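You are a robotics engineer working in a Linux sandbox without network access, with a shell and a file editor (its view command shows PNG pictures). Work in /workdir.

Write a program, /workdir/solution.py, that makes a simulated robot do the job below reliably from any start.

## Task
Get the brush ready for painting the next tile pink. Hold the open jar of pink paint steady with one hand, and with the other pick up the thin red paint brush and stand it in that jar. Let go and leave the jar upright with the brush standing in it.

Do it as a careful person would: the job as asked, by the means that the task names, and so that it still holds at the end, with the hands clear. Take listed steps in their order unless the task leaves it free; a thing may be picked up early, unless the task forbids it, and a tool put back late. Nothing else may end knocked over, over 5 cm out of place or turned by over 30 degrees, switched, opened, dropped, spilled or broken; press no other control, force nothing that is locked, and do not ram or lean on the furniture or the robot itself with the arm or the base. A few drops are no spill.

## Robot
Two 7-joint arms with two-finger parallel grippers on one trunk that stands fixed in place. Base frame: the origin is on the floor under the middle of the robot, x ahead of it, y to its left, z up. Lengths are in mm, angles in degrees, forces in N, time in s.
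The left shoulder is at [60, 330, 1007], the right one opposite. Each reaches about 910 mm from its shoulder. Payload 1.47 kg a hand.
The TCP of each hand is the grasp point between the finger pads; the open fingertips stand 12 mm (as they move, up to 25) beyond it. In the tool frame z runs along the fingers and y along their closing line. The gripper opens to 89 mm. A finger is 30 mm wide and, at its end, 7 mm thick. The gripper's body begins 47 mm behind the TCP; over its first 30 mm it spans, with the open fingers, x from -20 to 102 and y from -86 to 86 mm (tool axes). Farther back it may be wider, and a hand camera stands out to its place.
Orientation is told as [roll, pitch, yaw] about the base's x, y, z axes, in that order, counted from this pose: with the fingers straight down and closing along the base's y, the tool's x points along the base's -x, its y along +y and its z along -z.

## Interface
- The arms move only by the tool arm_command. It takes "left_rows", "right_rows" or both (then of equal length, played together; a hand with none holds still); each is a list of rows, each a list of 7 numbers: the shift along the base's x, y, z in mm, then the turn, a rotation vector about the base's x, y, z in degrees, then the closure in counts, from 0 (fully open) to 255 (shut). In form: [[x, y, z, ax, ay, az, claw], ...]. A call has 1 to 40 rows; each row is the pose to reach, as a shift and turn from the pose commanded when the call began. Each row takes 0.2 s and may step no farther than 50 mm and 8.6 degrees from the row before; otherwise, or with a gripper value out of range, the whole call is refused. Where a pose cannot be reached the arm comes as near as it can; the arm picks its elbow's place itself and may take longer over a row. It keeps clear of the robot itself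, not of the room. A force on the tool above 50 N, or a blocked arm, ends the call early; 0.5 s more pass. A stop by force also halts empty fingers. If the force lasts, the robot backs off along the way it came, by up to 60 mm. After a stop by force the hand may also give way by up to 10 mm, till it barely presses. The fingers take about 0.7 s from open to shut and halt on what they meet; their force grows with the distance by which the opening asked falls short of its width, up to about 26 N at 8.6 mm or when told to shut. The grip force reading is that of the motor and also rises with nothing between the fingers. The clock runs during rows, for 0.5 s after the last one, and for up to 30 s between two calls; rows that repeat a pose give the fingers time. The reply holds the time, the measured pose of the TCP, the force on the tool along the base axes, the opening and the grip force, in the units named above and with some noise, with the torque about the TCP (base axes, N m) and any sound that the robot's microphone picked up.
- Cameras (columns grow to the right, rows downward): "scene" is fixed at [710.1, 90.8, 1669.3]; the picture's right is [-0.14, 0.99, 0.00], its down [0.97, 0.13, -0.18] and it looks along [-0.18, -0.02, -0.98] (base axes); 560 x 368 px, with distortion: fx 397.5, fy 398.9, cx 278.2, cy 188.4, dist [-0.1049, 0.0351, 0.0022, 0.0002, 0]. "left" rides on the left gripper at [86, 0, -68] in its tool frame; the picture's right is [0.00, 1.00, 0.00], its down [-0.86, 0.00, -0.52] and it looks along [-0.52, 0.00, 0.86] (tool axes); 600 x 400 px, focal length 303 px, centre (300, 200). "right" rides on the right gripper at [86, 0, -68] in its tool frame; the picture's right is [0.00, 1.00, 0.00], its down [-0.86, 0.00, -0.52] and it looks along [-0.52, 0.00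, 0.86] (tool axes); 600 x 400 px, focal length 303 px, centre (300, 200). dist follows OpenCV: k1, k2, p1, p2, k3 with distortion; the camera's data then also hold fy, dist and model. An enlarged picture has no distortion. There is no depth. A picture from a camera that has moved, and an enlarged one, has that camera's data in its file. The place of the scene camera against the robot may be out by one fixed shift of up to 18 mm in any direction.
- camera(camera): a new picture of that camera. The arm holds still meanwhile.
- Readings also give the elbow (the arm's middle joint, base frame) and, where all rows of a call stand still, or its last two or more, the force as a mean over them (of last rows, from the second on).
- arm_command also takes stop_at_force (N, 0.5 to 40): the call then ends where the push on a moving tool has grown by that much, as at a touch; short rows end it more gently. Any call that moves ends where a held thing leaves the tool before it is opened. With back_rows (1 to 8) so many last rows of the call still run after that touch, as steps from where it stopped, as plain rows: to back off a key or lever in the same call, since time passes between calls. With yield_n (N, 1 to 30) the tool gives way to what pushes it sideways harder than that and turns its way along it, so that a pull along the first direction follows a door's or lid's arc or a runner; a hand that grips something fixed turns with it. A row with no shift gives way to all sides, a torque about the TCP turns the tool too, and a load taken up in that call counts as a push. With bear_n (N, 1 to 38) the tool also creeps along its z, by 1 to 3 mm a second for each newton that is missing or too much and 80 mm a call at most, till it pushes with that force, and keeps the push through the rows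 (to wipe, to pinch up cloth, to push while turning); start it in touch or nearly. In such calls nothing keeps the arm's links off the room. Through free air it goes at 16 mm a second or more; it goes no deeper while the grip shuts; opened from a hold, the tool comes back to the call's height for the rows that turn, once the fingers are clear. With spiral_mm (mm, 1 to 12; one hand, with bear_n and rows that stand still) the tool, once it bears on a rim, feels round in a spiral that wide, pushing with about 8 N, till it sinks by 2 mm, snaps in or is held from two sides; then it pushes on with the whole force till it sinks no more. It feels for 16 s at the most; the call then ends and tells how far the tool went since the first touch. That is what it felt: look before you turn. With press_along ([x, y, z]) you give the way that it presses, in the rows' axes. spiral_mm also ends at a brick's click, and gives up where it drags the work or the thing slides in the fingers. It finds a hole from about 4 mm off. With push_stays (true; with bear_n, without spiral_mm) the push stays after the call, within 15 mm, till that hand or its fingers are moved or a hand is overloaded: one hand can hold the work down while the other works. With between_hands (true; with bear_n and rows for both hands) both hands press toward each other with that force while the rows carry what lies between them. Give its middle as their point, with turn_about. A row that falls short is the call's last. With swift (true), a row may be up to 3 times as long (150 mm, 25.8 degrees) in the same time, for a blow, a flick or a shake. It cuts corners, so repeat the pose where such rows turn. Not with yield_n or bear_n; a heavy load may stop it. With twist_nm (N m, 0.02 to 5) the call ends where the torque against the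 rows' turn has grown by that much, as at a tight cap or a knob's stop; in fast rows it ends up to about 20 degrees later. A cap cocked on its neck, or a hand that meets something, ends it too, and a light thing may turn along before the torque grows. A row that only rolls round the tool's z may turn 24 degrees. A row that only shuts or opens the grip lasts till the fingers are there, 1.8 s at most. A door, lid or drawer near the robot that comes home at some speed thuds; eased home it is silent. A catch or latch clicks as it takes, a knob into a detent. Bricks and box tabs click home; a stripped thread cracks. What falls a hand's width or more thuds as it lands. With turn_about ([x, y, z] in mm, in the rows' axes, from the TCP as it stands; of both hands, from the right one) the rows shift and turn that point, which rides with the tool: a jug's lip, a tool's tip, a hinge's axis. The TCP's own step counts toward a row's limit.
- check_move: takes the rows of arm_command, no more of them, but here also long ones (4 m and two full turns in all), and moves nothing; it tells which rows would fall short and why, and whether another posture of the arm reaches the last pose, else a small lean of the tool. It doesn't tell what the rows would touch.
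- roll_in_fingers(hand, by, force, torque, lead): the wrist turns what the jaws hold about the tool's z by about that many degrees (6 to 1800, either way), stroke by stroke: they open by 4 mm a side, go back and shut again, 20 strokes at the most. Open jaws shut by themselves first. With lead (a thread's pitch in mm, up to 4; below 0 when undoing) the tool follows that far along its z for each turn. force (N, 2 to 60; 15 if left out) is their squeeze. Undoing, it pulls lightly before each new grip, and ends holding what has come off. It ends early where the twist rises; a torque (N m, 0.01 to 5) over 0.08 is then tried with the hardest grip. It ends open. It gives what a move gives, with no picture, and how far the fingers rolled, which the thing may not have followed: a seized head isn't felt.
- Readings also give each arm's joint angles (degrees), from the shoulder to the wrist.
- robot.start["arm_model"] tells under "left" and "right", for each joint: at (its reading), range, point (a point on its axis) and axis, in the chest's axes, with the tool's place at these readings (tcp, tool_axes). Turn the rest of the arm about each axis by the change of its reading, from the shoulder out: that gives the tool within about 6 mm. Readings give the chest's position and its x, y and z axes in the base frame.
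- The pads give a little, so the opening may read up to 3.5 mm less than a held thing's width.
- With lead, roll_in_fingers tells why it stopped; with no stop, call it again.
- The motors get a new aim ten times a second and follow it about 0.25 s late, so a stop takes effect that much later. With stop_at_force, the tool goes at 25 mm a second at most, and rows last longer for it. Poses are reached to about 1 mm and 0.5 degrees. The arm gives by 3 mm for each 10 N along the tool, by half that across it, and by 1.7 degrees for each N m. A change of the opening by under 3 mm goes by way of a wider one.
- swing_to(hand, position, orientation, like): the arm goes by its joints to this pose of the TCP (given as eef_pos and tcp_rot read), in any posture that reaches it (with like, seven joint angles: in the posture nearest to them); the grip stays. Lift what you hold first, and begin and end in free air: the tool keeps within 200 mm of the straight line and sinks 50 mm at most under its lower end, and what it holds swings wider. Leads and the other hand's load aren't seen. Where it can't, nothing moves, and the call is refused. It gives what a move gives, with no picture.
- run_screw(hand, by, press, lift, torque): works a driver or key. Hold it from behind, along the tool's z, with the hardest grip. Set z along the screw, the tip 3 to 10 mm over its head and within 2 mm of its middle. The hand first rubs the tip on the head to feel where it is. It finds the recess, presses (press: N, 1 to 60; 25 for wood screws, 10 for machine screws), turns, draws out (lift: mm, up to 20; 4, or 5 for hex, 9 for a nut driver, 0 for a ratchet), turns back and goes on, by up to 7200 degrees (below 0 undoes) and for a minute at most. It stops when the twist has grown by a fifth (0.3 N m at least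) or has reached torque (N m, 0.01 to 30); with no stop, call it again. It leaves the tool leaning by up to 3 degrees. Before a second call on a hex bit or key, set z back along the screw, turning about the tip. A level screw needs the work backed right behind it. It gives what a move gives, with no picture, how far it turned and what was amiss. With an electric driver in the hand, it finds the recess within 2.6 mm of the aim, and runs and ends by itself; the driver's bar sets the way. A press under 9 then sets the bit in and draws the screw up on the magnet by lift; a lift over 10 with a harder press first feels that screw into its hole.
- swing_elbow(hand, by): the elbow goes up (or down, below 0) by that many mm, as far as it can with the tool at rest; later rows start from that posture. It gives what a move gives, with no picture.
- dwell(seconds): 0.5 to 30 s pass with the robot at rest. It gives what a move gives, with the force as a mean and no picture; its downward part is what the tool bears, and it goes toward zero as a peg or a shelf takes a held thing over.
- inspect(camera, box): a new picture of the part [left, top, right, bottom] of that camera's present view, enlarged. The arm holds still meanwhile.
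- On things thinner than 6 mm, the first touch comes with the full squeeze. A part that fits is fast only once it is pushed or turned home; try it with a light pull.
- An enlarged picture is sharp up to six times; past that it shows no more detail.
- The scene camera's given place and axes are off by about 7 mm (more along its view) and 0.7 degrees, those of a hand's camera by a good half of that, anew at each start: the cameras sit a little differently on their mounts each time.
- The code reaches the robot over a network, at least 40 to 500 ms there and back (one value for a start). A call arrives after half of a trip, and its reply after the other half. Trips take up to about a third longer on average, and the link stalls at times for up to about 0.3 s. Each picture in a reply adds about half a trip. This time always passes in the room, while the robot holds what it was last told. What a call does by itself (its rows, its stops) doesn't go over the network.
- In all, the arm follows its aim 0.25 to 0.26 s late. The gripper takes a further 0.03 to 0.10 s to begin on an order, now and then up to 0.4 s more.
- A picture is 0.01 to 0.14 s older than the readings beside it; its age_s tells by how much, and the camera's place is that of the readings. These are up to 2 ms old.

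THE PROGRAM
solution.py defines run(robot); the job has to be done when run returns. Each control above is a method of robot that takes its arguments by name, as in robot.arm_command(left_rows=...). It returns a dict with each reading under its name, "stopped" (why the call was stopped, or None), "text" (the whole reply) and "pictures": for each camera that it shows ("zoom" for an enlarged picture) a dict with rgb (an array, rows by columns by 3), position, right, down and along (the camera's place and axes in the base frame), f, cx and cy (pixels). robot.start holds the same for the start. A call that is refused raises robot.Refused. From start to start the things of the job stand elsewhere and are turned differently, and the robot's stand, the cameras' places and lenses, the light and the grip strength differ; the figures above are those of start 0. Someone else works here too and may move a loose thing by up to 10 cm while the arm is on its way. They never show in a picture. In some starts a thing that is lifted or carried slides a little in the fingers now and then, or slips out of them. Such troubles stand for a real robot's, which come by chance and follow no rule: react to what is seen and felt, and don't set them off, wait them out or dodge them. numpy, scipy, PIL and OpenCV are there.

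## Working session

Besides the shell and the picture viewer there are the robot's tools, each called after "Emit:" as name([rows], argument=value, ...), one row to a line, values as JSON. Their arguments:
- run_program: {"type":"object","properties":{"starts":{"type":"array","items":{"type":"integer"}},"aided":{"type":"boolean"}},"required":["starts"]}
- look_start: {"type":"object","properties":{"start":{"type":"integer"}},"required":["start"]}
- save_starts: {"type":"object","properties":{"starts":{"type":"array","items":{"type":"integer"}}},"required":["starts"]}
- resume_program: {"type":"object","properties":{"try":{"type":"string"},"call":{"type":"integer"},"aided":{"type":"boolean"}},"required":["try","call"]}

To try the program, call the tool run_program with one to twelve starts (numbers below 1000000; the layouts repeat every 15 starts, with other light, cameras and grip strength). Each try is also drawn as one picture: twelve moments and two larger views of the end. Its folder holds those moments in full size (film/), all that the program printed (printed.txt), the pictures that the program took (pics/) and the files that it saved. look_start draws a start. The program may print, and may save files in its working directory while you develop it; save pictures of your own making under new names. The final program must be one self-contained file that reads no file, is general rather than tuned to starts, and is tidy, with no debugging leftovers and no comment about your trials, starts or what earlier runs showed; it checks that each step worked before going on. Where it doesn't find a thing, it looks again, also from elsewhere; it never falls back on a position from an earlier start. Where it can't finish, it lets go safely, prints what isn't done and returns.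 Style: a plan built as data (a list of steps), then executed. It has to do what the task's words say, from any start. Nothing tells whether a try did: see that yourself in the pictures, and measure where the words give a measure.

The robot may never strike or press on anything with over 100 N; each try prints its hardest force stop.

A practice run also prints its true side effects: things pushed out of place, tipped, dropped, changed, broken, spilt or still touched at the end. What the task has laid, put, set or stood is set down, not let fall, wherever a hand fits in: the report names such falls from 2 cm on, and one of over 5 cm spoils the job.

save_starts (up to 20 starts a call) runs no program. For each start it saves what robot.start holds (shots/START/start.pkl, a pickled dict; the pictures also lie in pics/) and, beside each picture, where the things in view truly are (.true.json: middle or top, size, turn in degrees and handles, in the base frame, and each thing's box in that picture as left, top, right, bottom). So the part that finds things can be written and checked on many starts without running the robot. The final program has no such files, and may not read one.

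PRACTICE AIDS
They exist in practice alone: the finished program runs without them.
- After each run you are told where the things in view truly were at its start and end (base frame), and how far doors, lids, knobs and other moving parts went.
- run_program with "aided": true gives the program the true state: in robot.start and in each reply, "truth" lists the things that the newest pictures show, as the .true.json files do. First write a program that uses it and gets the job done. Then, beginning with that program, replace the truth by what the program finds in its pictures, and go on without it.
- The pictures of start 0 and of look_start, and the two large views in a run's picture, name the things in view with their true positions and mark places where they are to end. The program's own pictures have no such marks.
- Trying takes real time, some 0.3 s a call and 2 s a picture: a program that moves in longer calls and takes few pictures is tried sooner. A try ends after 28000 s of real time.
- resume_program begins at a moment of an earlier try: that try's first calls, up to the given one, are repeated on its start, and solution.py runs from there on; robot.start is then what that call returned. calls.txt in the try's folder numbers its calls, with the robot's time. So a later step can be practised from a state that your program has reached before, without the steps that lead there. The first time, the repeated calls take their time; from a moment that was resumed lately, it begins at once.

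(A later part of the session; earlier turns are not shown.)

```bash
cd /workdir && cat solution.py | sed -n 1,520p
```

```text
"""Hold the jar of pink paint steady and stand the thin red brush in it, bristles down.

Lengths are in mm and angles in degrees, in the robot's base frame unless said otherwise.
"""

import itertools
from collections import Counter
from typing import Callable, NamedTuple

import cv2
import numpy as np
from scipy import ndimage
from scipy.optimize import least_squares
from scipy.spatial.transform import Rotation

UP = np.array([0.0, 0.0, 1.0])

# The gripper, in its tool frame.
TOOL_AT_REST = np.diag([-1.0, 1.0, -1.0])
CAMERA_SEAT = np.array([86.0, 0.0, -68.0])
CAMERA_LOOK = np.array([-0.517, 0.0, 0.856])
FULLY_OPEN = 89.0
FINGER_REACH = 25.0
FINGER_HALF_WIDTH = 15.0
TOUCH = 3.0     # N

# The arms: how high and how far from a shoulder they can work, and an untwisted posture.
WORK_HEIGHTS = (680.0, 950.0)
WORK_REACH = 1000.0
EASY_POSTURE = (35.0, 0.0, 130.0, 0.0, -35.0, 0.0)

# The jar. Its pink neck is given as rings: depth under the mouth and radius.
JAR_HEIGHT = 69.0
JAR_DEPTH = 66.0
JAR_WIDTH = 47.5
JAR_INNER_RADIUS = 19.5
JAR_NECK = ((0.0, 22.7), (10.0, 23.4), (30.0, 24.4))
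JAR_GRIP_DEPTH = 18.0
JAR_OPENING = 74.0
JAR_SQUEEZE = 6.0

# The brush, measured from where its red handle meets the ferrule.
HANDLE_LENGTH = 158.5
HEAD_LENGTH = 44.5
HANDLE_RADIUS = 3.2
BRUSH_MIDDLE = (HEAD_LENGTH - HANDLE_LENGTH) / 2
BRUSH_GRIP_PLACES = (-102.0, -122.0, -82.0, -135.0)
BRUSH_GRIP_TILT = 45.0
BRUSH_TURN_PLACES = (-57.0, -35.0, -80.0, -105.0)
BRUSH_TURN_TILTS = (25.0, 0.0, -20.0, 40.0)
BRUSH_OPENING = 12.0
MOST_ASKEW = 45.0

# The brush in the jar: its lean in the hand and at rest, how high over the mouth its tip is
# aimed, and how far beyond the jar's axis the tip is set down.
LEAN = 22.0
RESTING_LEAN = 29.0
HOVER = 6.0
TIP_OFFSET = 14.0

# Where a hand looks from: heading inward of its line from the shoulder, tilt, roll, distance.
JAR_VIEWS = ((-5, 45, 0, 330), (35, 55, 0, 240), (5, 75, 0, 280))
BRUSH_VIEWS = ((-15, 15, 15, 350), (50, 25, -15, 280), (15, 40, 0, 300))

# Ways to hold the jar (heading, tilt) and the brush in it (heading, roll), the best first.
JAR_STANCES = ((20, 80), (10, 80), (0, 80), (20, 68), (5, 68), (-10, 80))
BRUSH_STANCES = ((30, 40), (20, 30), (40, 50), (15, 15), (10, 30), (45, 40), (0, 15))

TRIES_PER_STEP = 5


class Setback(Exception):
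    """A step did not work; the plan takes the job up again at an earlier step."""


class Slipped(Setback):
    """The brush has left the fingers."""


# ---------------------------------------------------------------- geometry

def unit(vector):
    return vector / np.linalg.norm(vector, axis=-1, keepdims=True)


def level(vector):
    return vector * (1 - UP)


def distance(a, b):
    return float(np.linalg.norm(a - b))


def angle(a, b):
    return float(np.degrees(np.arccos(np.clip(unit(a) @ unit(b), -1, 1))))


def turn(rotation_vector):
    return Rotation.from_rotvec(rotation_vector, degrees=True).as_matrix()


def turn_between(start_axes, end_axes):
    return Rotation.from_matrix(end_axes @ start_axes.T).as_rotvec(degrees=True)


def frame(z, x_hint):
    """Axes with the given z and with x as near to the hint as can be."""
    x = unit(x_hint - z * (x_hint @ z))
    return np.column_stack([x, np.cross(z, x), z])


def pointing(way, tilt):
    """Tool axes with the fingers tilted from downward toward a way, the camera on that side."""
    down = unit(way * way[2] - UP)
    sin, cos = np.sin(np.radians(tilt)), np.cos(np.radians(tilt))
    return frame(down * cos + way * sin, way * cos - down * sin)


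class Brush(NamedTuple):
    """Where the handle meets the ferrule, and the direction toward the bristles."""
    ferrule: np.ndarray
    axis: np.ndarray

    def at(self, along):
        return self.ferrule + along * self.axis

    @property
    def tip(self):
        return self.at(HEAD_LENGTH)

    @property
    def middle(self):
        return self.at(BRUSH_MIDDLE)

    def other_end_first(self):
        return Brush(self.at(-HANDLE_LENGTH), -self.axis)


class Pose(NamedTuple):
    """The place of a TCP and its tool axes, as columns."""
    position: np.ndarray
    axes: np.ndarray

    def shifted(self, by):
        return Pose(self.position + by, self.axes)

    def backed(self, by):
        return self.shifted(-by * self.axes[:, 2])

    def toward(self, other, share):
        return Pose(self.position + share * (other.position - self.position),
                    turn(share * turn_between(self.axes, other.axes)) @ self.axes)

    def to_tool(self, brush):
        return Brush((brush.ferrule - self.position) @ self.axes, brush.axis @ self.axes)

    def to_base(self, brush):
        return Brush(self.position + self.axes @ brush.ferrule, self.axes @ brush.axis)


def finger_corner(axes):
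    """The lowest point of the fingertips, in the tool frame."""
    return np.array([-FINGER_HALF_WIDTH * np.clip(5 * axes[2, 0], -1, 1), 0.0, FINGER_REACH])


def aligning(held, axis, finger_way):
    """Tool axes that turn a held brush along an axis, with the fingers slanting toward a way."""
    return frame(axis, finger_way) @ frame(held.axis, np.array([0.0, 0.0, 1.0])).T


def placing(tool_point, place, axes):
    """The pose with these axes that brings a point of the tool frame to a place."""
    return Pose(place - axes @ tool_point, axes)


def viewpoint(target, axes, away):
    return placing(CAMERA_SEAT + away * CAMERA_LOOK, target, axes)


# ---------------------------------------------------------------- cameras

class View:
    """An undistorted picture with its camera; mount corrects the camera's shift and turn."""

    def __init__(self, picture, mount=(0.0,) * 6):
        axes = np.column_stack([picture[key] for key in ("right", "down", "along")])
        self.position = picture["position"] + axes @ mount[:3]
        self.axes = axes @ turn(mount[3:])
        self.focal = np.array([picture["f"], picture.get("fy", picture["f"])])
        self.centre = np.array([picture["cx"], picture["cy"]]) - 0.5
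        self.rgb = np.ascontiguousarray(picture["rgb"], dtype=np.uint8)
        self.size = np.array(self.rgb.shape[1::-1])
        if np.any(picture.get("dist")):
            lens = np.eye(3)
            lens[:2, :2], lens[:2, 2] = np.diag(self.focal), self.centre
            self.rgb = cv2.undistort(self.rgb, lens, np.asarray(picture["dist"], float))

    def pixels(self, points):
        local = (points - self.position) @ self.axes
        return self.centre + self.focal * local[..., :2] / np.maximum(local[..., 2:], 1.0)

    def rays(self, pixels):
        flat = (pixels - self.centre) / self.focal
        return unit(np.concatenate([flat, np.ones_like(flat[..., :1])], -1) @ self.axes.T)

    def colours(self, grid):
        """The colours seen at a grid of points; black outside the picture."""
        pixels = self.pixels(grid).astype(np.float32)
        return cv2.remap(self.rgb, pixels, None, cv2.INTER_LINEAR).astype(np.float32)


def matched_pixels(pictures):
    """For each pair of pictures, the pixels of the features that both show."""
    sift, found, pairs = cv2.SIFT_create(2000, contrastThreshold=0.02), [], []
    for picture in pictures:
        grey = cv2.cvtColor(View(picture).rgb, cv2.COLOR_RGB2GRAY)
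        points, marks = sift.detectAndCompute(grey, None)
        found.append((np.array([point.pt for point in points]), marks))
    for i, j in itertools.combinations(range(len(pictures)), 2):
        if min(len(found[i][0]), len(found[j][0])) < 10:
            continue
        good = [best for best, second in cv2.BFMatcher().knnMatch(found[i][1], found[j][1], k=2)
                if best.distance < 0.75 * second.distance]
        here = found[i][0][[match.queryIdx for match in good]]
        there = found[j][0][[match.trainIdx for match in good]]
        off_fingers = np.linalg.norm(here - there, axis=1) > 3
        pairs.append((i, j, here[off_fingers], there[off_fingers]))
    return pairs


def fit_mount(pictures):
    """The shift and turn of a hand camera on its seat that make its rays to features meet."""
    pairs = matched_pixels(pictures)

    def misses(mount):
        views, out = [View(picture, mount) for picture in pictures], [np.zeros(0)]
        for i, j, here, there in pairs:
            a, b = views[i].rays(here), views[j].rays(there)
            base = views[j].position - views[i].position
            scale = np.linalg.norm(np.hstack([np.cross(a, base), np.cross(b, base)]), axis=1)
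            out.append(views[i].focal[0] * (np.cross(a, b) @ base) / (scale + 1e-6))
        return np.concatenate(out)

    mount, usual = np.zeros(6), np.array([3, 3, 3, 0.3, 0.3, 0.3])
    for limit in (12.0, 3.0, 1.0):
        kept = np.abs(misses(mount)) < limit
        mount = least_squares(lambda x: np.r_[misses(x)[kept], 0.3 * x / usual], mount,
                              loss="soft_l1", f_scale=0.3, x_scale=usual).x
    return mount


# ---------------------------------------------------------------- seeing the jar

def pink_outlines(view):
    """Outlines of the largest patches of the paint's pink."""
    smooth = cv2.GaussianBlur(view.rgb.astype(np.float32) / 255, (0, 0), 0.7)
    hue, saturation, value = cv2.split(cv2.cvtColor(smooth, cv2.COLOR_RGB2HSV))
    chroma = saturation * value
    coloured = (saturation > 0.27) & (chroma > 0.07)
    labels, _ = ndimage.label(coloured & (hue > 303) & (hue < 349))
    areas = np.bincount(labels.ravel())[1:]
    for index in np.argsort(-areas)[:4]:
        patch = labels == index + 1
        alike = np.abs((hue - np.median(hue[patch]) + 180) % 360 - 180) < 14
        patch = ndimage.binary_propagation(patch, mask=coloured & alike)
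        patch &= chroma > 0.52 * np.median(chroma[patch])
        patch = ndimage.binary_opening(ndimage.binary_fill_holes(patch)).astype(np.uint8)
        if patch.sum() > 80:
            outlines = cv2.findContours(patch, cv2.RETR_EXTERNAL, cv2.CHAIN_APPROX_NONE)[0]
            yield max(outlines, key=cv2.contourArea)[:, 0].astype(float)


def neck_misses(mouth, view, outline):
    """How far, in mm, each outline pixel lies outside the neck of an upright jar."""
    angles = np.linspace(0, 2 * np.pi, 72, endpoint=False)
    ring = np.column_stack([np.cos(angles), np.sin(angles), 0 * angles])
    neck = np.vstack([mouth + radius * ring - depth * UP for depth, radius in JAR_NECK])
    extent = (view.pixels(neck) @ ring[:, :2].T).max(axis=0)
    outside = (outline @ ring[:, :2].T - extent).max(axis=1) + 0.5
    return outside * ((mouth - view.position) @ view.axes[:, 2]) / view.focal[0]


def fit_jar(sightings, guess):
    return least_squares(lambda x: np.concatenate([neck_misses(x, *seen) for seen in sightings]),
                         guess, loss="cauchy", f_scale=0.7).x


def jars_in(view):
    """The middle of the mouth and the outline of each pink patch that has the jar's shape."""
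    for outline in pink_outlines(view):
        rays = view.rays(outline)
        ray = unit(rays.mean(axis=0))
        away = 0.55 * JAR_WIDTH / np.median(np.linalg.norm(rays - ray, axis=1))
        mouth = fit_jar([(view, outline)], view.position + away * ray + 15 * UP)
        close = np.abs(neck_misses(mouth, view, outline)) < 1.0 + 0.6 * away / view.focal[0]
        if close.mean() > 0.65:
            yield mouth, outline


def shows_jar(view, mouth):
    return any(np.median(np.abs(neck_misses(mouth, view, outline))) < 4
               for outline in pink_outlines(view) if len(outline) > 150)


def measure_jar(views, guess, within):
    """The jar's mouth as the last view shows it, refined by the views that agree, or None."""
    seen = [(mouth, view, outline) for view in views for mouth, outline in jars_in(view)]
    latest = [mouth for mouth, view, _ in seen
              if view is views[-1] and distance(mouth, guess) < within]
    if not latest:
        return None
    return fit_jar([(view, outline) for _, view, outline in seen
                    if np.median(np.abs(neck_misses(latest[0], view, outline))) < 3], latest[0])


# ---------------------------------------------------------------- seeing the brush

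def redness(colours):
    red, green, blue = np.moveaxis(colours, -1, 0)
    return np.clip((red - np.maximum(green, blue) - 1.3 * np.abs(green - blue)) / (red + 15), 0, 1)


def thin_red(red, cell):
    """From 0 to 1: how much each cell looks like a thin red line that runs down the columns."""
    core = ndimage.uniform_filter1d(red, max(1, round(2.25 / cell)), axis=1)
    flank = round(6.2 / cell)
    beside = np.maximum(np.roll(core, flank, axis=1), np.roll(core, -flank, axis=1))
    return np.clip((core - beside) / 0.3, 0, 1)


def spot_brush(view, centre, radius):
    """The likeliest brush lying level with a point and near it, either end first, or None."""
    cell = 1.5
    count = int(radius / cell)
    x, y = np.meshgrid(*[np.arange(-count, count + 1) * cell] * 2)
    red = redness(view.colours(centre + np.dstack([x, y, 0 * x])))
    best, brush = 0.4, None
    for heading in range(0, 180, 2):
        spin = cv2.getRotationMatrix2D((count, count), heading, 1)
        lines = thin_red(cv2.warpAffine(red, spin, red.shape), cell)
        _, score, _, place = cv2.minMaxLoc(cv2.blur(lines, (1, int(HANDLE_LENGTH / cell))))
        if score > best:
            middle = centre + np.r_[(np.array(place) - count) @ spin[:, :2] * cell, 0]
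            axis = np.r_[spin[1, :2], 0]
            best, brush = score, Brush(middle + axis * HANDLE_LENGTH / 2, axis)
    return brush


class Trace(NamedTuple):
    """The stretch of red handle that one view shows."""
    eye: np.ndarray
    rays: np.ndarray        # to its two ends, the one toward the bristles last
    length: float
    widening: float         # toward the bristles
    shows_ferrule: bool


def trace_handle(view, guess, spread):
    """The handle as a view shows it within so many mm beside a guess, or None."""
    along, cell = np.arange(-HANDLE_LENGTH - 40, 45, 0.5), 0.25
    side = unit(np.cross(guess.axis, guess.ferrule - view.position))

    def strip(offsets, half_width):
        across = np.arange(-half_width, half_width + cell / 2, cell)
        grid = guess.at(along[:, None, None]) + (offsets[:, None] + across)[..., None] * side
        return across, view.colours(grid)

    across, colours = strip(0 * along, spread + 8)
    lines = thin_red(redness(colours), cell)
    rows, columns = np.nonzero((lines > 0.5) & (np.abs(across) <= spread))
    slopes, bins = np.arange(-0.25, 0.25, 0.005), np.arange(-80, 80, 0.5)
    votes = np.array([np.histogram(across[columns] - slope * along[rows], bins)[0]
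                      for slope in slopes], float)
    votes = ndimage.gaussian_filter1d(votes, 4, axis=1)
    slope, offset = np.unravel_index(votes.argmax(), votes.shape)
    offsets = bins[offset] + 0.25 + slopes[slope] * along

    across, colours = strip(offsets, 8)
    core = np.abs(across) <= 1.5
    on_handle = thin_red(redness(colours), cell)[:, core].mean(axis=1) > 0.55
    runs, _ = ndimage.label(ndimage.binary_closing(on_handle, np.ones(41)))
    rows = np.flatnonzero(on_handle & (runs == np.bincount(runs, on_handle & (runs > 0)).argmax()))
    if len(rows) < 16:
        return None

    chroma = (colours[..., 0] - colours[..., 1:].max(axis=-1)) * (np.abs(across) < 5.5)
    filled = chroma[rows] >= 0.5 * chroma[rows].max(axis=1, keepdims=True)
    low, high = across[filled.argmax(axis=1)], across[::-1][filled[:, ::-1].argmax(axis=1)]
    middles = offsets[rows] + (low + high) / 2
    line = least_squares(lambda x: np.polyval(x, along[rows]) - middles,
                         np.polyfit(along[rows], middles, 1), loss="cauchy", f_scale=0.3).x

    profile = chroma[:, core].mean(axis=1)
    ends = rows[profile[rows] >= 0.5 * np.median(profile[rows[-30:]])][[0, -1]]
    points = guess.at(along[ends, None]) + np.polyval(line, along[ends, None]) * side
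    beyond = colours[min(ends[1] + 6, len(along) - 1):ends[1] + 20, core].reshape(-1, 3)
    beyond = np.median(beyond, axis=0)
    handle_red = np.median(colours[rows[-30:]][:, core, 0])
    pale = beyond.min() > 0.7 * beyond.max() and beyond.max() > 0.4 * handle_red
    tail, _, head = np.array_split(high - low, 3)
    return Trace(view.position, unit(points - view.position), float(np.ptp(along[ends])),
                 float(np.median(head) - np.median(tail)), bool(pale))


def traces_of(views, guess, spread):
    traces = [trace_handle(view, guess, spread) for view in views]
    return [trace for trace in traces if trace]


def fit_brush(traces, guess, doubt):
    """The brush that fits the traces best, and its worst miss.

    doubt gives, for a brush, the weighted misses against what else is known of it.
    """
    sideways = np.linalg.svd(guess.axis[None])[2][1:]

    def brush_of(x):
        return Brush(guess.ferrule + x[:3], unit(guess.axis + x[3:] @ sideways / 100))

    def misses(brush):
        out = []
        for trace in traces:
            normals = unit(np.cross(trace.rays, brush.axis))
            out.extend(normals @ (brush.ferrule - trace.eye))
            unseen = np.cross(normals[1], trace.rays[1]) @ (brush.ferrule - trace.eye)
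            out.append(0.4 * (unseen if trace.shows_ferrule else min(unseen, 0.0)))
        return np.array(out)

    best = least_squares(lambda x: np.r_[misses(brush_of(x)) / 0.3, doubt(brush_of(x)), x / 50],
                         np.zeros(5)).x
    return brush_of(best), np.abs(misses(brush_of(best))).max()


def measure_lying_brush(views, guess):
    """The lying brush from several views, with the bristle end told from the tail, or None."""
    def headness(brush):
        return sum(np.clip(trace.widening, -2, 2) + trace.shows_ferrule
                   for trace in traces_of(views, brush, 20))

    guess = max((guess, guess.other_end_first()), key=headness)
    traces = [trace for trace in traces_of(views, guess, 20) if trace.length > 50]
    if len(traces) < 2 or traces[-1].eye is not views[-1].position:
        return None
    brush, miss = fit_brush(traces, guess, lambda brush: [brush.axis[2] / 0.2])
    return brush if miss < 2.5 and abs(brush.middle[2] - guess.middle[2]) < 45 else None


def measure_held_brush(views, guess, pinch):
    """The held brush, which may have slid and turned at the pinch since the guess, or None."""
    def doubt(brush):
        return np.r_[np.cross(brush.axis, guess.at(pinch) - brush.ferrule) / 2,
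                     (brush.at(pinch) - guess.at(pinch)) / 6, (brush.axis - guess.axis) / 0.06]

    traces = traces_of(views, guess, 25)
    if not traces:
        return None
    brush, miss = fit_brush(traces, guess, doubt)
    return brush if miss < 3 else None


def measure_standing_brush(views, mouth, way):
    """The brush that leans in the jar, sought first with its tip toward a way, or None."""
    for heading in sorted(range(-150, 181, 30), key=abs):
        toward = turn(heading * UP) @ way
        axis = pointing(toward, RESTING_LEAN)[:, 2]
        tip = mouth - JAR_DEPTH * UP + JAR_INNER_RADIUS * toward
        guess = Brush(tip - HEAD_LENGTH * axis, axis)
        traces = [trace._replace(shows_ferrule=False) for trace in traces_of(views, guess, 25)
                  if trace.length > 30]
        if len(traces) >= 2:
            brush, _ = fit_brush(traces, guess, lambda brush, tip=tip: (brush.tip - tip) / 5)
            at_rim = brush.at((mouth[2] - brush.ferrule[2]) / brush.axis[2])
            if (distance(at_rim, mouth) < JAR_WIDTH / 2
                    and distance(brush.tip, mouth - JAR_DEPTH * UP) < JAR_WIDTH * 0.7):
                return brush
    return None


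# ---------------------------------------------------------------- the hands

class Hand:
    """One arm with its gripper and its camera."""

    def __init__(self, robot, side):
        self.robot, self.side, self.reply = robot, side, robot.start
        self.shoulder = np.add(robot.start["chest position"],
                               robot.start["arm_model"][side]["point"][0])
        self.inward = -np.sign(self.shoulder[1])
        self.aim, self.opening = self.pose, self.gap
        self.mount, self.album = np.zeros(6), []

    @property
    def pose(self):
        turned = Rotation.from_euler("xyz", self.reply[f"{self.side}_tcp_rot"], degrees=True)
        return Pose(np.array(self.reply[f"{self.side}_eef_pos"]), turned.as_matrix() @ TOOL_AT_REST)

    @property
    def gap(self):
        return self.reply[f"{self.side}_finger_gap"]

    def way_to(self, place, heading=0.0):
        """The level direction from the shoulder to a place, turned inward by a heading."""
        return turn(self.inward * heading * UP) @ unit(level(place - self.shoulder))

    def rows(self, poses):
        closure = int(np.clip(round(255 * (1 - self.opening / FULLY_OPEN)), 0, 255))
        rows, turned = [], np.zeros(3)
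        for pose in poses:
            short = turn_between(self.aim.axes, pose.axes)
            turned = short if distance(short, turned) < 180 else short - 360 * unit(short)
            rows.append([*(pose.position - self.aim.position).tolist(), *turned.tolist(), closure])
        return {f"{self.side}_rows": rows}

    def path(self, goals, step, turn_step):
        poses = [self.aim]
        for goal in goals:
            last = poses[-1]
            count = 1 + int(max(distance(goal.position, last.position) / step,
                                np.linalg.norm(turn_between(last.axes, goal.axes)) / turn_step))
            poses += [last.toward(goal, (k + 1) / count) for k in range(count)]
```

```bash
cd /workdir && cat solution.py | sed -n 520,990p
```

```text
            poses += [last.toward(goal, (k + 1) / count) for k in range(count)]
        return poses

    def can_follow(self, *goals):
        rows = self.rows(self.path(goals, 60, 15)[1:41])
        return "fall short" not in self.robot.check_move(**rows)["text"]

    def settle(self, seconds):
        self.reply = self.robot.dwell(seconds=seconds)

    def touched(self):
        """Tell whether a guard's touch ended the last call; any other stop is a setback."""
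        stopped = self.reply["stopped"]
        if stopped:
            self.settle(1.5)
            self.aim = self.pose
            if "as was asked" not in stopped:
                raise (Slipped if "left the tool" in stopped else Setback)(stopped)
        return bool(stopped)

    def move(self, *goals, step=30, **guard):
        """Go straight from goal to goal and come to rest; tell whether a touch ended it."""
        poses = self.path(goals, step, 7)[1:] + [goals[-1]] * 3
        while poses:
            batch, poses = poses[:24], poses[24:]
            self.reply = self.robot.arm_command(**self.rows(batch), **guard)
            self.aim = batch[-1]
            if self.touched():
                return True
            if "out of reach" in self.reply["text"]:
                self.aim = self.pose
        if distance(self.pose.position, goals[-1].position) > 6:
            raise Setback(f"the {self.side} hand fell short of its goal")
        return False

    def approach(self, goal):
        if self.move(goal, stop_at_force=TOUCH):
            raise Setback(f"the {self.side} hand met something on its way")

    def rise_to(self, height):
        if self.aim.position[2] < height:
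            self.move(self.aim.shifted((height - self.aim.position[2]) * UP), step=15)

    def swing(self, *choices):
        """Go by the joints to the first of these poses that the arm can take."""
        for pose in choices:
            way = self.way_to(pose.backed(250).position)
            posture = [float(self.inward * np.degrees(np.arctan2(way[1], way[0]))), *EASY_POSTURE]
            angles = Rotation.from_matrix(pose.axes @ TOOL_AT_REST.T).as_euler("xyz", degrees=True)
            try:
                self.reply = self.robot.swing_to(hand=self.side, position=pose.position.tolist(),
                                                 orientation=angles.tolist(), like=posture)
            except self.robot.Refused:
                continue
            self.aim = pose
            self.touched()
            self.settle(0.5)
            return
        raise Setback(f"the {self.side} hand cannot reach the place")

    def open_to(self, opening):
        self.opening = opening
        self.reply = self.robot.arm_command(**self.rows([self.aim] * 3))

    def look(self):
        return View(self.robot.camera(camera=self.side)["pictures"][self.side], self.mount)

    def look_and_calibrate(self):
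        """Add a picture to the album, refit the camera's mount and return the album's views."""
        self.album.append(self.robot.camera(camera=self.side)["pictures"][self.side])
        if len(self.album) >= 3:
            self.mount = fit_mount(self.album)
        return [View(picture, self.mount) for picture in self.album]

    def face(self, target, heading, tilt, roll, away):
        """Aim the camera at a target, with more tilt where the reach calls for it."""
        way = self.way_to(target, heading)
        rolled = turn(self.inward * roll * way)
        self.swing(*[viewpoint(target, rolled @ pointing(way, tilt + more), away)
                     for more in (0, 15, -15, 30, 45)])

    def survey(self, target, viewpoints):
        self.album = []
        for place in viewpoints:
            self.face(target, *place)
            views = self.look_and_calibrate()
        return views

    def look_around(self, places=()):
        """Views from where the hand is, of the whole scene, and then from over each place."""
        yield self.look()
        yield View(self.robot.camera(camera="scene")["pictures"]["scene"])
        for place in places:
            self.face(place, 0, 30, 0, 380)
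            yield self.look()


# ---------------------------------------------------------------- the job

class Job:
    """What is known of the jar and the brush, and the steps that work on them."""

    def __init__(self, robot):
        self.jar_hand, self.brush_hand = Hand(robot, "left"), Hand(robot, "right")
        self.mouth = None       # the middle of the jar's mouth
        self.brush = None       # the brush where it was last seen
        self.home = None        # the brush where it can be laid down
        self.held = None        # the brush in the tool frame, while it is held
        self.pinch = None       # where along the brush the fingers hold it
        self.stance = BRUSH_STANCES[0]
        self.holds_jar = False
        self.brush_stands = False
        self.attempt = 0        # how often the present step has failed

    def in_turn(self, choices):
        """The choices, beginning with another one at each attempt."""
        first = self.attempt % len(choices)
        return choices[first:] + choices[:first]

    # The jar

    def find_jar(self):
        hand = self.jar_hand
        lookouts = [np.array([700.0, y, np.mean(WORK_HEIGHTS)]) for y in (150, -50, 400)]
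        for view in hand.look_around(lookouts):
            for guess, _ in jars_in(view):
                if (WORK_HEIGHTS[0] < guess[2] < WORK_HEIGHTS[1]
                        and distance(guess, hand.shoulder) < WORK_REACH):
                    self.mouth = measure_jar(hand.survey(guess - 30 * UP, JAR_VIEWS), guess, 150)
                    if self.mouth is not None:
                        return
        raise Setback("the jar of pink paint is not to be seen")

    def confirm_jar(self, views, within):
        mouth = measure_jar(views, self.mouth, within)
        if mouth is None:
            raise Setback("the jar is not seen upright where it stood")
        return mouth

    def jar_grip(self, axes):
        return Pose(self.mouth - JAR_GRIP_DEPTH * UP, axes).backed(5)

    def hold_jar(self):
        hand = self.jar_hand
        hand.open_to(JAR_OPENING)
        for heading, tilt in self.in_turn(JAR_STANCES):
            grip = self.jar_grip(pointing(hand.way_to(self.mouth, heading), tilt))
            clear, near = grip.backed(120).shifted(50 * UP), grip.backed(75)
            if hand.can_follow(clear, near, grip.backed(-8)):
                break
        else:
            raise Setback("the jar is out of reach")
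        hand.move(clear)
        self.confirm_jar([hand.look()], 15)
        try:
            hand.approach(near)
            self.mouth = self.confirm_jar(hand.look_and_calibrate(), 10)
            hand.approach(self.jar_grip(grip.axes))
            self.close_on_jar()
        except Setback:
            hand.open_to(JAR_OPENING)
            hand.move(hand.aim.backed(50), clear, step=15)
            raise

    def close_on_jar(self):
        hand = self.jar_hand
        if not shows_jar(hand.look(), self.mouth):
            raise Setback("the jar is not seen between the fingers")
        hand.open_to(JAR_WIDTH + 5)
        hand.open_to(JAR_WIDTH - JAR_SQUEEZE)
        if abs(hand.gap - JAR_WIDTH) > 4:
            raise Setback("the fingers did not close on the jar")
        across = hand.pose.axes[:, 1]
        self.mouth += across * ((hand.pose.position - self.mouth) @ across)
        self.holds_jar = True

    def release_jar(self):
        hand = self.jar_hand
        hand.open_to(JAR_WIDTH + 5)
        hand.open_to(JAR_OPENING)
        if hand.gap < JAR_OPENING - 8:
            raise Setback("the fingers do not open from the jar")
        self.holds_jar = False
        hand.move(hand.aim.backed(75), hand.aim.backed(130).shifted(50 * UP), step=15)

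    # The brush on the table

    def find_brush(self):
        hand = self.brush_hand
        self.free_brush_hand()
        height = self.mouth[2] - JAR_HEIGHT + HANDLE_RADIUS
        lookouts = [np.array([550.0, y, height]) for y in (-100, -300, 50)]
        for view in hand.look_around(self.in_turn(lookouts)):
            if self.home and self.sees_brush_stand(view):
                return
            guess = spot_brush(view, lookouts[0], 450)
            if guess and distance(level(guess.middle), level(self.mouth)) > JAR_WIDTH:
                views = hand.survey(guess.middle, BRUSH_VIEWS)
                guess = spot_brush(views[-1], guess.middle, 230)
                self.brush = guess and measure_lying_brush(views, guess)
                if self.brush:
                    self.home = self.home or self.lined_up_brush()
                    return
        raise Setback("the red brush is not to be seen on the table")

    def free_brush_hand(self):
        """Empty the brush hand and take it clear of the jar and the table."""
        hand = self.brush_hand
        if self.held:
            self.lay_brush_down()
        above_jar = hand.pose.position - self.mouth
        if above_jar[2] > 0 and np.linalg.norm(level(above_jar)) < 150:
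            self.back_off_brush()
        hand.rise_to(self.mouth[2] + 90)

    def lined_up_brush(self):
        """The brush as it lies, or turned about its middle if it lies too askew to the arm."""
        way = self.brush_hand.way_to(self.brush.middle, 15)
        if angle(self.brush.axis, way) < MOST_ASKEW:
            return self.brush
        return Brush(self.brush.middle - BRUSH_MIDDLE * way, way)

    def line_up_brush(self):
        self.pinch = self.in_turn(BRUSH_TURN_PLACES)[0]
        self.brush_hand.swing(*[self.over_brush(pointing(self.brush.axis, tilt), 90)
                                for tilt in self.in_turn(BRUSH_TURN_TILTS)])
        self.grip_brush()
        self.find_brush()
        if self.brush_lies_askew():
            raise Setback("the brush still lies askew")

    def pick_up_brush(self):
        hand = self.brush_hand
        self.pinch = self.in_turn(BRUSH_GRIP_PLACES)[0]
        axes = pointing(self.brush.axis, BRUSH_GRIP_TILT)
        hand.swing(self.over_brush(axes, 90), self.over_brush(axes, 70))
        grip = self.over_brush(axes, -HANDLE_RADIUS)
        self.choose_stance(grip, grip.to_tool(self.brush))
        self.grip_brush()

    def over_brush(self, axes, height):
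        """The pose with the fingertips so high over the handle's axis, at the place to pinch."""
        return placing(finger_corner(axes), self.brush.at(self.pinch) + height * UP, axes)

    def confirm_brush(self):
        brush = measure_lying_brush(self.brush_hand.look_and_calibrate(), self.brush)
        if not brush or distance(brush.ferrule, self.brush.ferrule) > 15:
            raise Setback("the brush is not seen where it lay")
        self.brush = brush

    def grip_brush(self):
        """From above it, bring the fingertips down beside the lying handle, pinch it and lift."""
        hand, axes = self.brush_hand, self.brush_hand.aim.axes
        hand.open_to(BRUSH_OPENING)
        for height in (22, 14):
            self.confirm_brush()
            hand.approach(self.over_brush(axes, height))
        hand.settle(1.0)
        hand.move(self.over_brush(axes, -2.5 * HANDLE_RADIUS), step=1.5, stop_at_force=TOUCH)
        if hand.pose.position[2] > self.over_brush(axes, 2).position[2]:
            raise Setback("the fingers met something beside the brush")
        hand.open_to(0)
        if not HANDLE_RADIUS < hand.gap < 2.5 * HANDLE_RADIUS:
            hand.open_to(BRUSH_OPENING)
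            raise Setback("the fingers did not close on the brush")
        self.held = hand.pose.to_tool(self.brush)
        hand.move(hand.aim.shifted(35 * UP), step=12)
        self.check_grip(hand)

    def lay_brush_down(self):
        hand = self.brush_hand
        rest = self.lying(self.held, self.home.middle)
        hanging = hand.pose.position[2] - hand.pose.to_base(self.held).tip[2]
        hand.rise_to(self.mouth[2] + 20 + hanging)
        if hand.can_follow(rest.shifted(70 * UP), rest):
            hand.move(rest.shifted(70 * UP), step=20)
        else:
            hand.swing(rest.shifted(90 * UP))
        hand.approach(rest.shifted(15 * UP))
        hand.move(rest.shifted(-8 * UP), step=1.5, stop_at_force=TOUCH)
        hand.open_to(BRUSH_OPENING)
        self.held = None

    # The brush in the hand

    def check_grip(self, *hands):
        """See with these hands' cameras how the brush now sits in the fingers."""
        pose = self.brush_hand.pose
        if self.brush_hand.gap < HANDLE_RADIUS / 2:
            raise Slipped("the fingers are empty")
        views = [hand.look() for hand in hands]
        brush = measure_held_brush(views, pose.to_base(self.held), self.pinch)
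        if not brush:
            raise Setback("the brush is not seen in the fingers")
        self.brush, self.held = brush, pose.to_tool(brush)

    def lying(self, held, middle):
        """The pose that has the held brush level, with its middle at a place."""
        return placing(held.middle, middle, aligning(held, unit(level(self.home.axis)), -UP))

    def upright(self, held, tip):
        """The pose that has the held brush at its lean, bristles down, with its tip at a place."""
        hand, (heading, roll) = self.brush_hand, self.stance
        upper_side, _, axis = pointing(hand.way_to(self.mouth, heading), LEAN).T
        axes = aligning(held, axis, turn(hand.inward * roll * axis) @ upper_side)
        return placing(held.tip, tip, axes)

    def in_jar(self, held, depth):
        """The pose with the tip so deep under the mouth; it nears the far wall as it sinks."""
        way = self.brush_hand.way_to(self.mouth, self.stance[0])
        offset = TIP_OFFSET * np.clip(depth / JAR_DEPTH, 0, 1)
        return self.upright(held, self.mouth - depth * UP + offset * way)

    def way_to_jar(self, held):
        """The poses that turn the brush upright low over the table and bring it over the jar."""
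        along = unit(level(self.mouth - self.home.middle))
        inboard = frame(along, level(self.home.middle))[:, 0]
        turning, over = self.home.middle + 70 * inboard + 45 * UP, self.mouth + 25 * UP
        return [self.lying(held, turning), self.upright(held, turning + 60 * along + 15 * UP),
                self.upright(held, over - 130 * along + 50 * inboard), self.upright(held, over)]

    def choose_stance(self, start, held):
        for self.stance in BRUSH_STANCES:
            end = self.in_jar(held, JAR_DEPTH + 5)
            if self.brush_hand.can_follow(start, *self.way_to_jar(held), end, end.backed(100)):
                return
        raise Setback("the arm cannot carry the brush from there to the jar")

    def carry_brush(self):
        hand = self.brush_hand
        self.choose_stance(hand.aim, self.held)
        for leg in (slice(0, 2), slice(2, 3), slice(3, 4)):
            hand.move(*self.way_to_jar(self.held)[leg], step=20)
            self.check_grip(hand)

    # The brush in the jar

    def aim_brush(self):
        """Bring the tip just over the middle of the mouth, as both hands' cameras see it."""
        hand = self.brush_hand
        for _ in range(TRIES_PER_STEP):
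            hand.move(self.in_jar(self.held, -HOVER), stop_at_force=TOUCH)
            self.check_grip(hand, self.jar_hand)
            if distance(self.brush.tip, self.mouth + HOVER * UP) < 8:
                return
            self.draw_brush_up()
            self.choose_stance(hand.aim, self.held)
        raise Setback("the bristles do not stay over the jar")

    def draw_brush_up(self):
        hand = self.brush_hand
        brush = hand.pose.to_base(self.held)
        too_low = max(self.mouth[2] + 20 - brush.tip[2], 0.0)
        hand.move(hand.aim.shifted(too_low / brush.axis[2] * brush.axis), step=5)

    def stand_brush(self):
        hand = self.brush_hand
        try:
            blocked = hand.move(self.in_jar(self.held, 25), stop_at_force=TOUCH)
            self.check_grip(hand, self.jar_hand)
            if blocked or distance(level(self.brush.tip), level(self.mouth)) > JAR_INNER_RADIUS:
                raise Setback("the bristles did not go into the jar")
            hand.move(self.in_jar(self.held, JAR_DEPTH + 2), step=2.5, stop_at_force=TOUCH)
            if hand.pose.to_base(self.held).tip[2] > self.mouth[2] - JAR_DEPTH + 15:
                raise Setback("the brush met something above the jar's floor")
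        except Slipped:
            raise
        except Setback:
            self.draw_brush_up()
            raise

    def release_brush(self):
        self.brush_hand.open_to(BRUSH_OPENING)
        self.held = None
        self.back_off_brush()
        self.confirm_standing()

    def back_off_brush(self):
        hand = self.brush_hand
        hand.open_to(2 * BRUSH_OPENING)
        hand.move(hand.aim.backed(130), step=10)

    def sees_brush_stand(self, view):
        """Tell from this view and the jar hand's whether the brush stands in the jar."""
        way = self.brush_hand.way_to(self.mouth, self.stance[0])
        self.brush = measure_standing_brush([view, self.jar_hand.look()], self.mouth, way)
        self.brush_stands = bool(self.brush)
        return self.brush_stands

    def confirm_standing(self):
        if not any(self.sees_brush_stand(view) for view in self.brush_hand.look_around()):
            raise Setback("the brush is not seen standing in the jar")

    def check_result(self):
        self.confirm_jar([self.jar_hand.look()], 15)
        self.confirm_standing()

    # When a step is needed

    def brush_is_outside(self):
        return not self.brush_stands

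    def brush_lies_askew(self):
        return not self.brush_stands and self.lined_up_brush() is not self.brush

    def jar_is_held(self):
        return self.holds_jar


# ---------------------------------------------------------------- the plan

class Step(NamedTuple):
    goal: str
    action: Callable
    retry_from: Callable
    needed: Callable = lambda job: True


PLAN = [
    Step("find the jar of pink paint", Job.find_jar, Job.find_jar),
    Step("hold the jar steady", Job.hold_jar, Job.find_jar),
    Step("find the thin red brush", Job.find_brush, Job.find_brush),
    Step("lay the brush in line", Job.line_up_brush, Job.find_brush, Job.brush_lies_askew),
    Step("pick up the brush", Job.pick_up_brush, Job.find_brush, Job.brush_is_outside),
    Step("carry the brush over the jar", Job.carry_brush, Job.find_brush, Job.brush_is_outside),
    Step("aim the bristles into the jar", Job.aim_brush, Job.find_brush, Job.brush_is_outside),
    Step("stand the brush in the jar", Job.stand_brush, Job.aim_brush, Job.brush_is_outside),
    Step("let go of the brush", Job.release_brush, Job.find_brush, Job.brush_is_outside),
    Step("let go of the jar", Job.release_jar, Job.release_jar, Job.jar_is_held),
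    Step("see the brush stand in the upright jar", Job.check_result, Job.check_result),
]


def give_up(job, steps_left, troubles):
    """Put the brush down, let go of the jar and tell what is not done."""
    for action in (job.free_brush_hand, job.release_jar) if job.holds_jar else ():
        for _ in range(2):
            try:
                action()
                break
            except troubles as trouble:
                print(f"While letting go: {trouble}")
    print("Not done:", "; ".join(step.goal for step in steps_left))


def run(robot):
    job, index, troubles = Job(robot), 0, (Setback, robot.Refused)
    actions, failures = [step.action for step in PLAN], Counter()
    while index < len(PLAN):
        step = PLAN[index]
        job.attempt = failures[step]
        try:
            if step.needed(job):
                step.action(job)
            index += 1
        except troubles as trouble:
            print(f"Could not {step.goal}: {trouble}")
            failed, retry_from = step, step.retry_from
            if isinstance(trouble, Slipped) and job.held:
                failed, retry_from, job.held = Slipped, Job.find_brush, None
            failures[failed] += 1
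            index = actions.index(retry_from)
            if failures[failed] == TRIES_PER_STEP:
                give_up(job, PLAN[index:], troubles)
                return
    print("Done: the brush stands in the upright jar and both hands are clear.")
```

```bash
cd /workdir && ls runs/019_start499 runs/019_start499/pics; ls runs/019_start450013/pics; cat runs/019_start450013/printed.txt; cat dev/mont.py
```

```text
runs/019_start499:
calls.txt
film
film.png
pics
printed.txt
solution.py

runs/019_start499/pics:
000_left.json
000_left.png
000_right.json
000_right.png
000_scene.json
000_scene.png
001_left.json
001_left.png
005_left.json
005_left.png
008_left.json
008_left.png
012_left.json
012_left.png
017_left.json
017_left.png
020_left.json
020_left.png
023_left.json
023_left.png
026_right.json
026_right.png
030_right.json
030_right.png
034_right.json
034_right.png
037_right.json
037_right.png
038_scene.json
038_scene.png
045_right.json
045_right.png
049_right.json
049_right.png
054_right.json
054_right.png
058_right.json
058_right.png
061_right.json
061_right.png
065_right.json
065_right.png
069_right.json
069_right.png
075_right.json
075_right.png
078_right.json
078_right.png
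087_right.json
087_right.png
092_right.json
092_right.png
094_right.json
094_right.png
097_right.json
097_right.png
099_right.json
099_right.png
100_left.json
100_left.png
102_right.json
102_right.png
103_left.json
103_left.png
112_right.json
112_right.png
113_left.json
113_left.png
118_left.json
118_left.png
119_right.json
119_right.png
120_left.json
120_left.png
000_left.json
000_left.png
000_right.json
000_right.png
000_scene.json
000_scene.png
001_left.json
001_left.png
005_left.json
005_left.png
009_left.json
009_left.png
012_left.json
012_left.png
017_left.json
017_left.png
020_left.json
020_left.png
023_left.json
023_left.png
026_right.json
026_right.png
030_right.json
030_right.png
034_right.json
034_right.png
037_right.json
037_right.png
043_right.json
043_right.png
046_right.json
046_right.png
055_right.json
055_right.png
060_right.json
060_right.png
063_right.json
063_right.png
065_right.json
065_right.png
068_right.json
068_right.png
069_left.json
069_left.png
071_right.json
071_right.png
072_left.json
072_left.png
080_right.json
080_right.png
081_left.json
081_left.png
086_left.json
086_left.png
087_left.json
087_left.png
088_right.json
088_right.png
090_left.json
090_left.png
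Could not see the brush stand in the upright jar: the jar is not seen upright where it stood
Done: the brush stands in the upright jar and both hands are clear.
import sys,cv2,numpy as np,os
out=sys.argv[1]; cols=int(sys.argv[2]); fs=sys.argv[3:]
sc=float(os.environ.get('SC',1))
ims=[]
for f in fs:
    im=cv2.imread(f); im=cv2.resize(im,None,fx=sc,fy=sc,interpolation=cv2.INTER_AREA if sc<1 else cv2.INTER_CUBIC)
    cv2.putText(im,f.replace('runs/','').replace('pics/','')[-32:],(3,14),0,0.45,(0,255,255),1); ims.append(im)
h=max(i.shape[0] for i in ims); w=max(i.shape[1] for i in ims)
ims=[cv2.copyMakeBorder(i,0,h-i.shape[0],0,w-i.shape[1],0) for i in ims]
while len(ims)%cols: ims.append(ims[0]*0)
cv2.imwrite(out,np.vstack([np.hstack(ims[i:i+cols]) for i in range(0,len(ims),cols)]))
```

```bash
cd /workdir && P=runs/019_start499/pics; SC=0.8 python3 dev/mont.py v/a.png 3 $P/000_scene.png $P/026_right.png $P/030_right.png $P/034_right.png $P/037_right.png $P/038_scene.png $P/045_right.png $P/049_right.png $P/054_right.png $P/058_right.png $P/061_right.png $P/069_right.png; P=runs/019_start450013/pics; python3 dev/mont.py v/b.png 2 $P/086_left.png $P/087_left.png $P/088_right.png $P/090_left.png
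```

```text
(no output)
```

View /workdir/v/a.png

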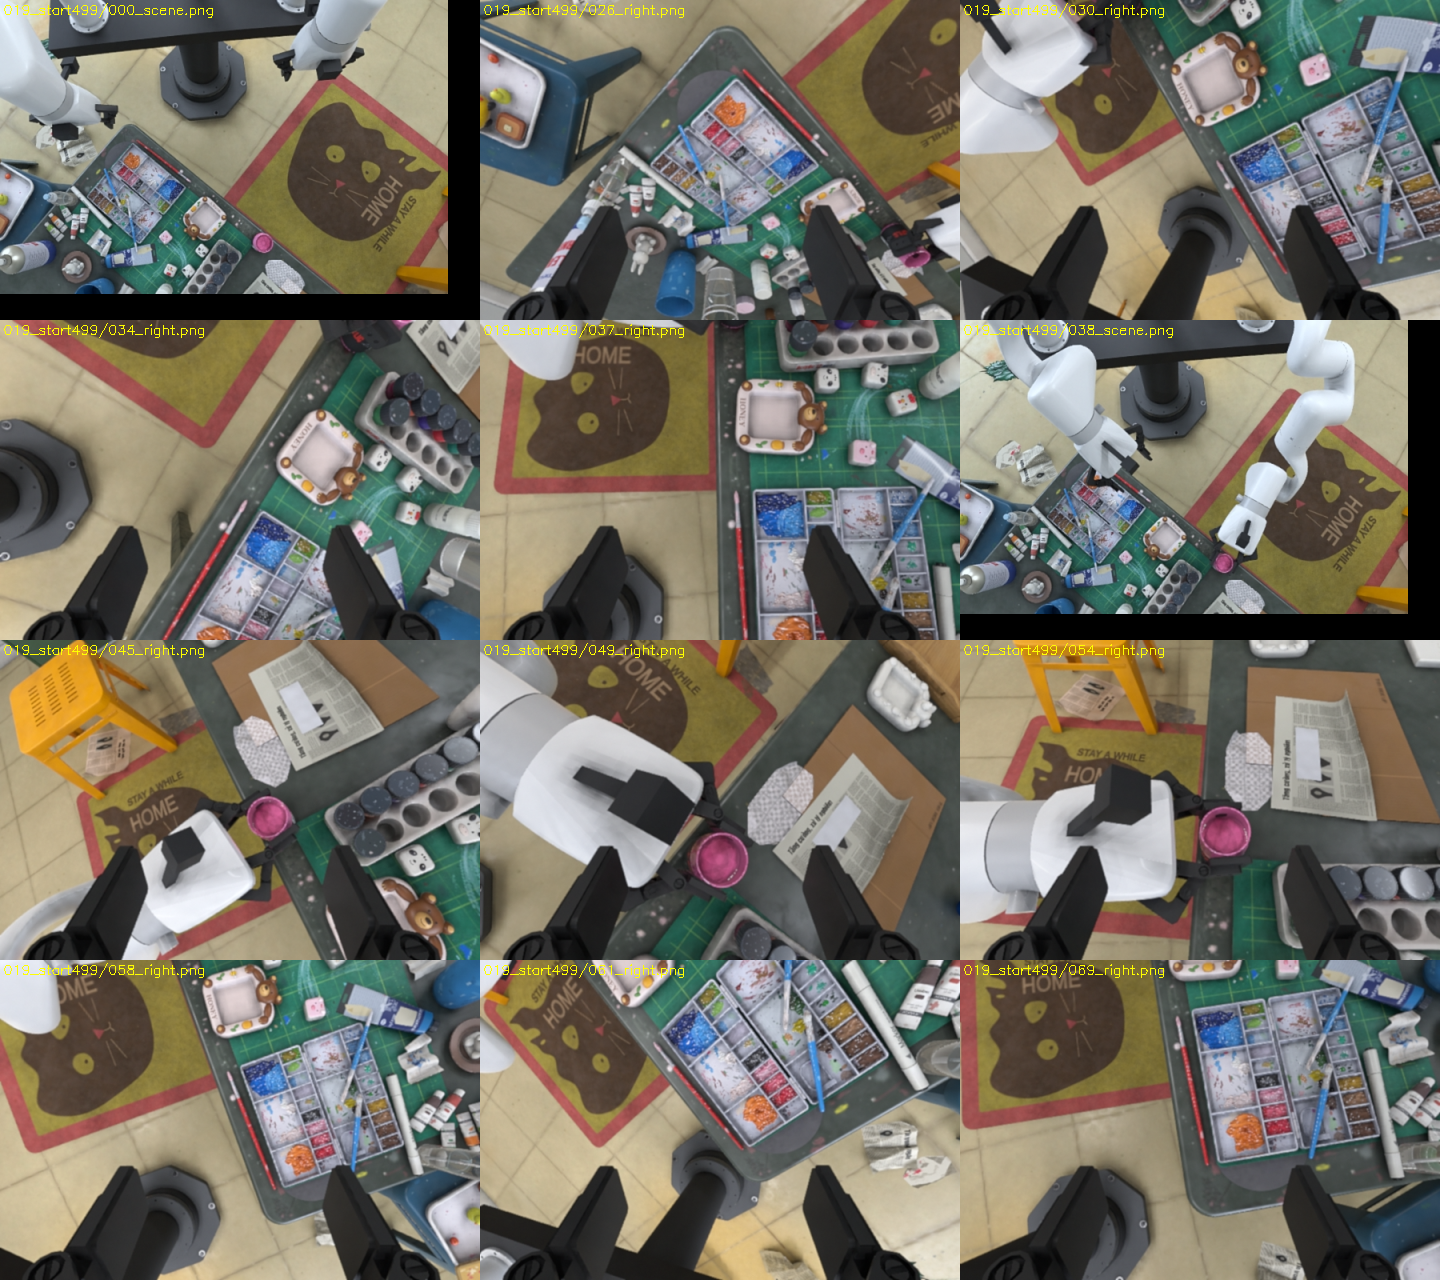

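View /workdir/v/b.png

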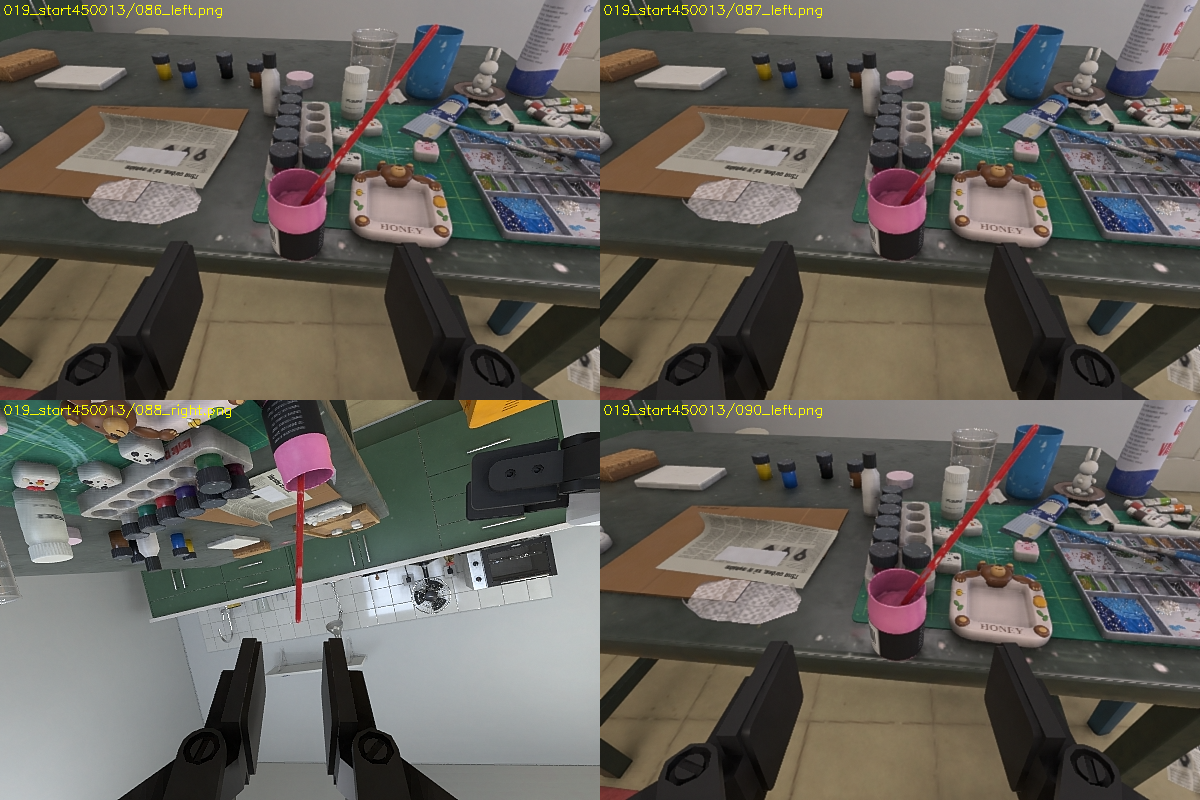

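```bash
cd /workdir && ls dev; cat runs/019_start499/pics/026_right.json; echo; cat runs/019_start499/pics/038_scene.json; echo; ls shots | wc -l; ls shots/4 shots/4/pics; head -c 1500 shots/4/pics/000_scene.true.json
```

```text
askew.py
base.py
drop.py
e1.py
e2.py
e3.py
giveup.py
good1.py
head.py
kin.py
mont.py
mounts.pkl
show.py
slide.py
slide2.py
t1.py
util.py
vis.py
vis2.py
wrap.py
{"position": [412.3, -235.6, 1072.5], "right": [-0.0008, 1.0, -0.0006], "down": [0.8561, 0.0009, 0.5167], "along": [0.5167, -0.0001, -0.8561], "f": 303.4, "cx": 300.0, "cy": 200.0, "age_s": 0.026}
{"position": [708.5, 29.5, 1673.8], "right": [0.101, 0.9949, 0.0], "down": [0.9773, -0.0992, -0.1873], "along": [-0.1863, 0.0189, -0.9823], "f": 410.8, "cx": 278.2, "cy": 188.4, "fy": 412.3, "dist": [-0.1049, 0.0351, 0.0022, 0.0002, 0], "model": "radial", "age_s": 0.041}
20
shots/4:
pics
start.pkl

shots/4/pics:
000_left.json
000_left.png
000_left.true.json
000_right.json
000_right.png
000_right.true.json
000_scene.json
000_scene.png
000_scene.true.json
{"time_s": 0.0, "things": [{"name": "paint jar", "centre": [796.0, 125.0, 756.0], "size": [49.0, 49.0, 69.0], "yaw": -40.0, "tilt": 3, "foot_top_z": [719.0, 792.0], "box": [247, 301, 269, 324]}, {"name": "fine paint brush", "centre": [545.0, -126.0, 723.0], "size": [6.0, 6.0, 203.0], "yaw": -43.0, "tilt": 90, "foot_top_z": [720.0, 727.0], "box": [228, 139, 243, 210]}, {"name": "folding palette", "centre": [592.0, -172.0, 728.0], "size": [203.0, 98.0, 11.0], "yaw": -135.0, "tilt": 0, "foot_top_z": [723.0, 733.0], "box": [186, 139, 235, 218]}, {"name": "sanding disc", "centre": [540.0, -235.0, 720.0], "size": [125.0, 125.0, 0.0], "yaw": -135.0, "tilt": 0, "foot_top_z": [720.0, 721.0], "box": [183, 130, 227, 154]}, {"name": "flat paint brush", "centre":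 [610.0, -273.0, 737.0], "size": [8.0, 8.0, 122.0], "yaw": -70.0, "tilt": 90, "foot_top_z": [732.0, 742.0], "box": [167, 140, 184, 182]}, {"name": "spray bottle button", "centre": [629.0, -399.0, 861.0], "moves": "slides", "axis": [0.0, 0.0, -1.0], "now": -0.0, "shut_open": [0.0, 4.0], "box": [115, 118, 122, 125]}, {"name": "spray head", "centre": [629.0, -399.0, 788.0], "size": [24.0, 24.0, 126.0], "yaw": -115.0, "tilt": 0, "foot_top_z": [725.0, 851.0], "box": [116, 120, 131, 136]}, {"name": "palette lid", "centre": [665.0, -246.0, 725.0], "handles": [[698.0, -279.0, 730.0]], "moves": "turns", "axis": [0.71, 0.71, 0.0], "pivot": [628.0, -209.0, 733.0], "now": 180.0, "shut_open": [0.0, 180.0], "box": [151, 145, 195, 225]}, {"name"
```

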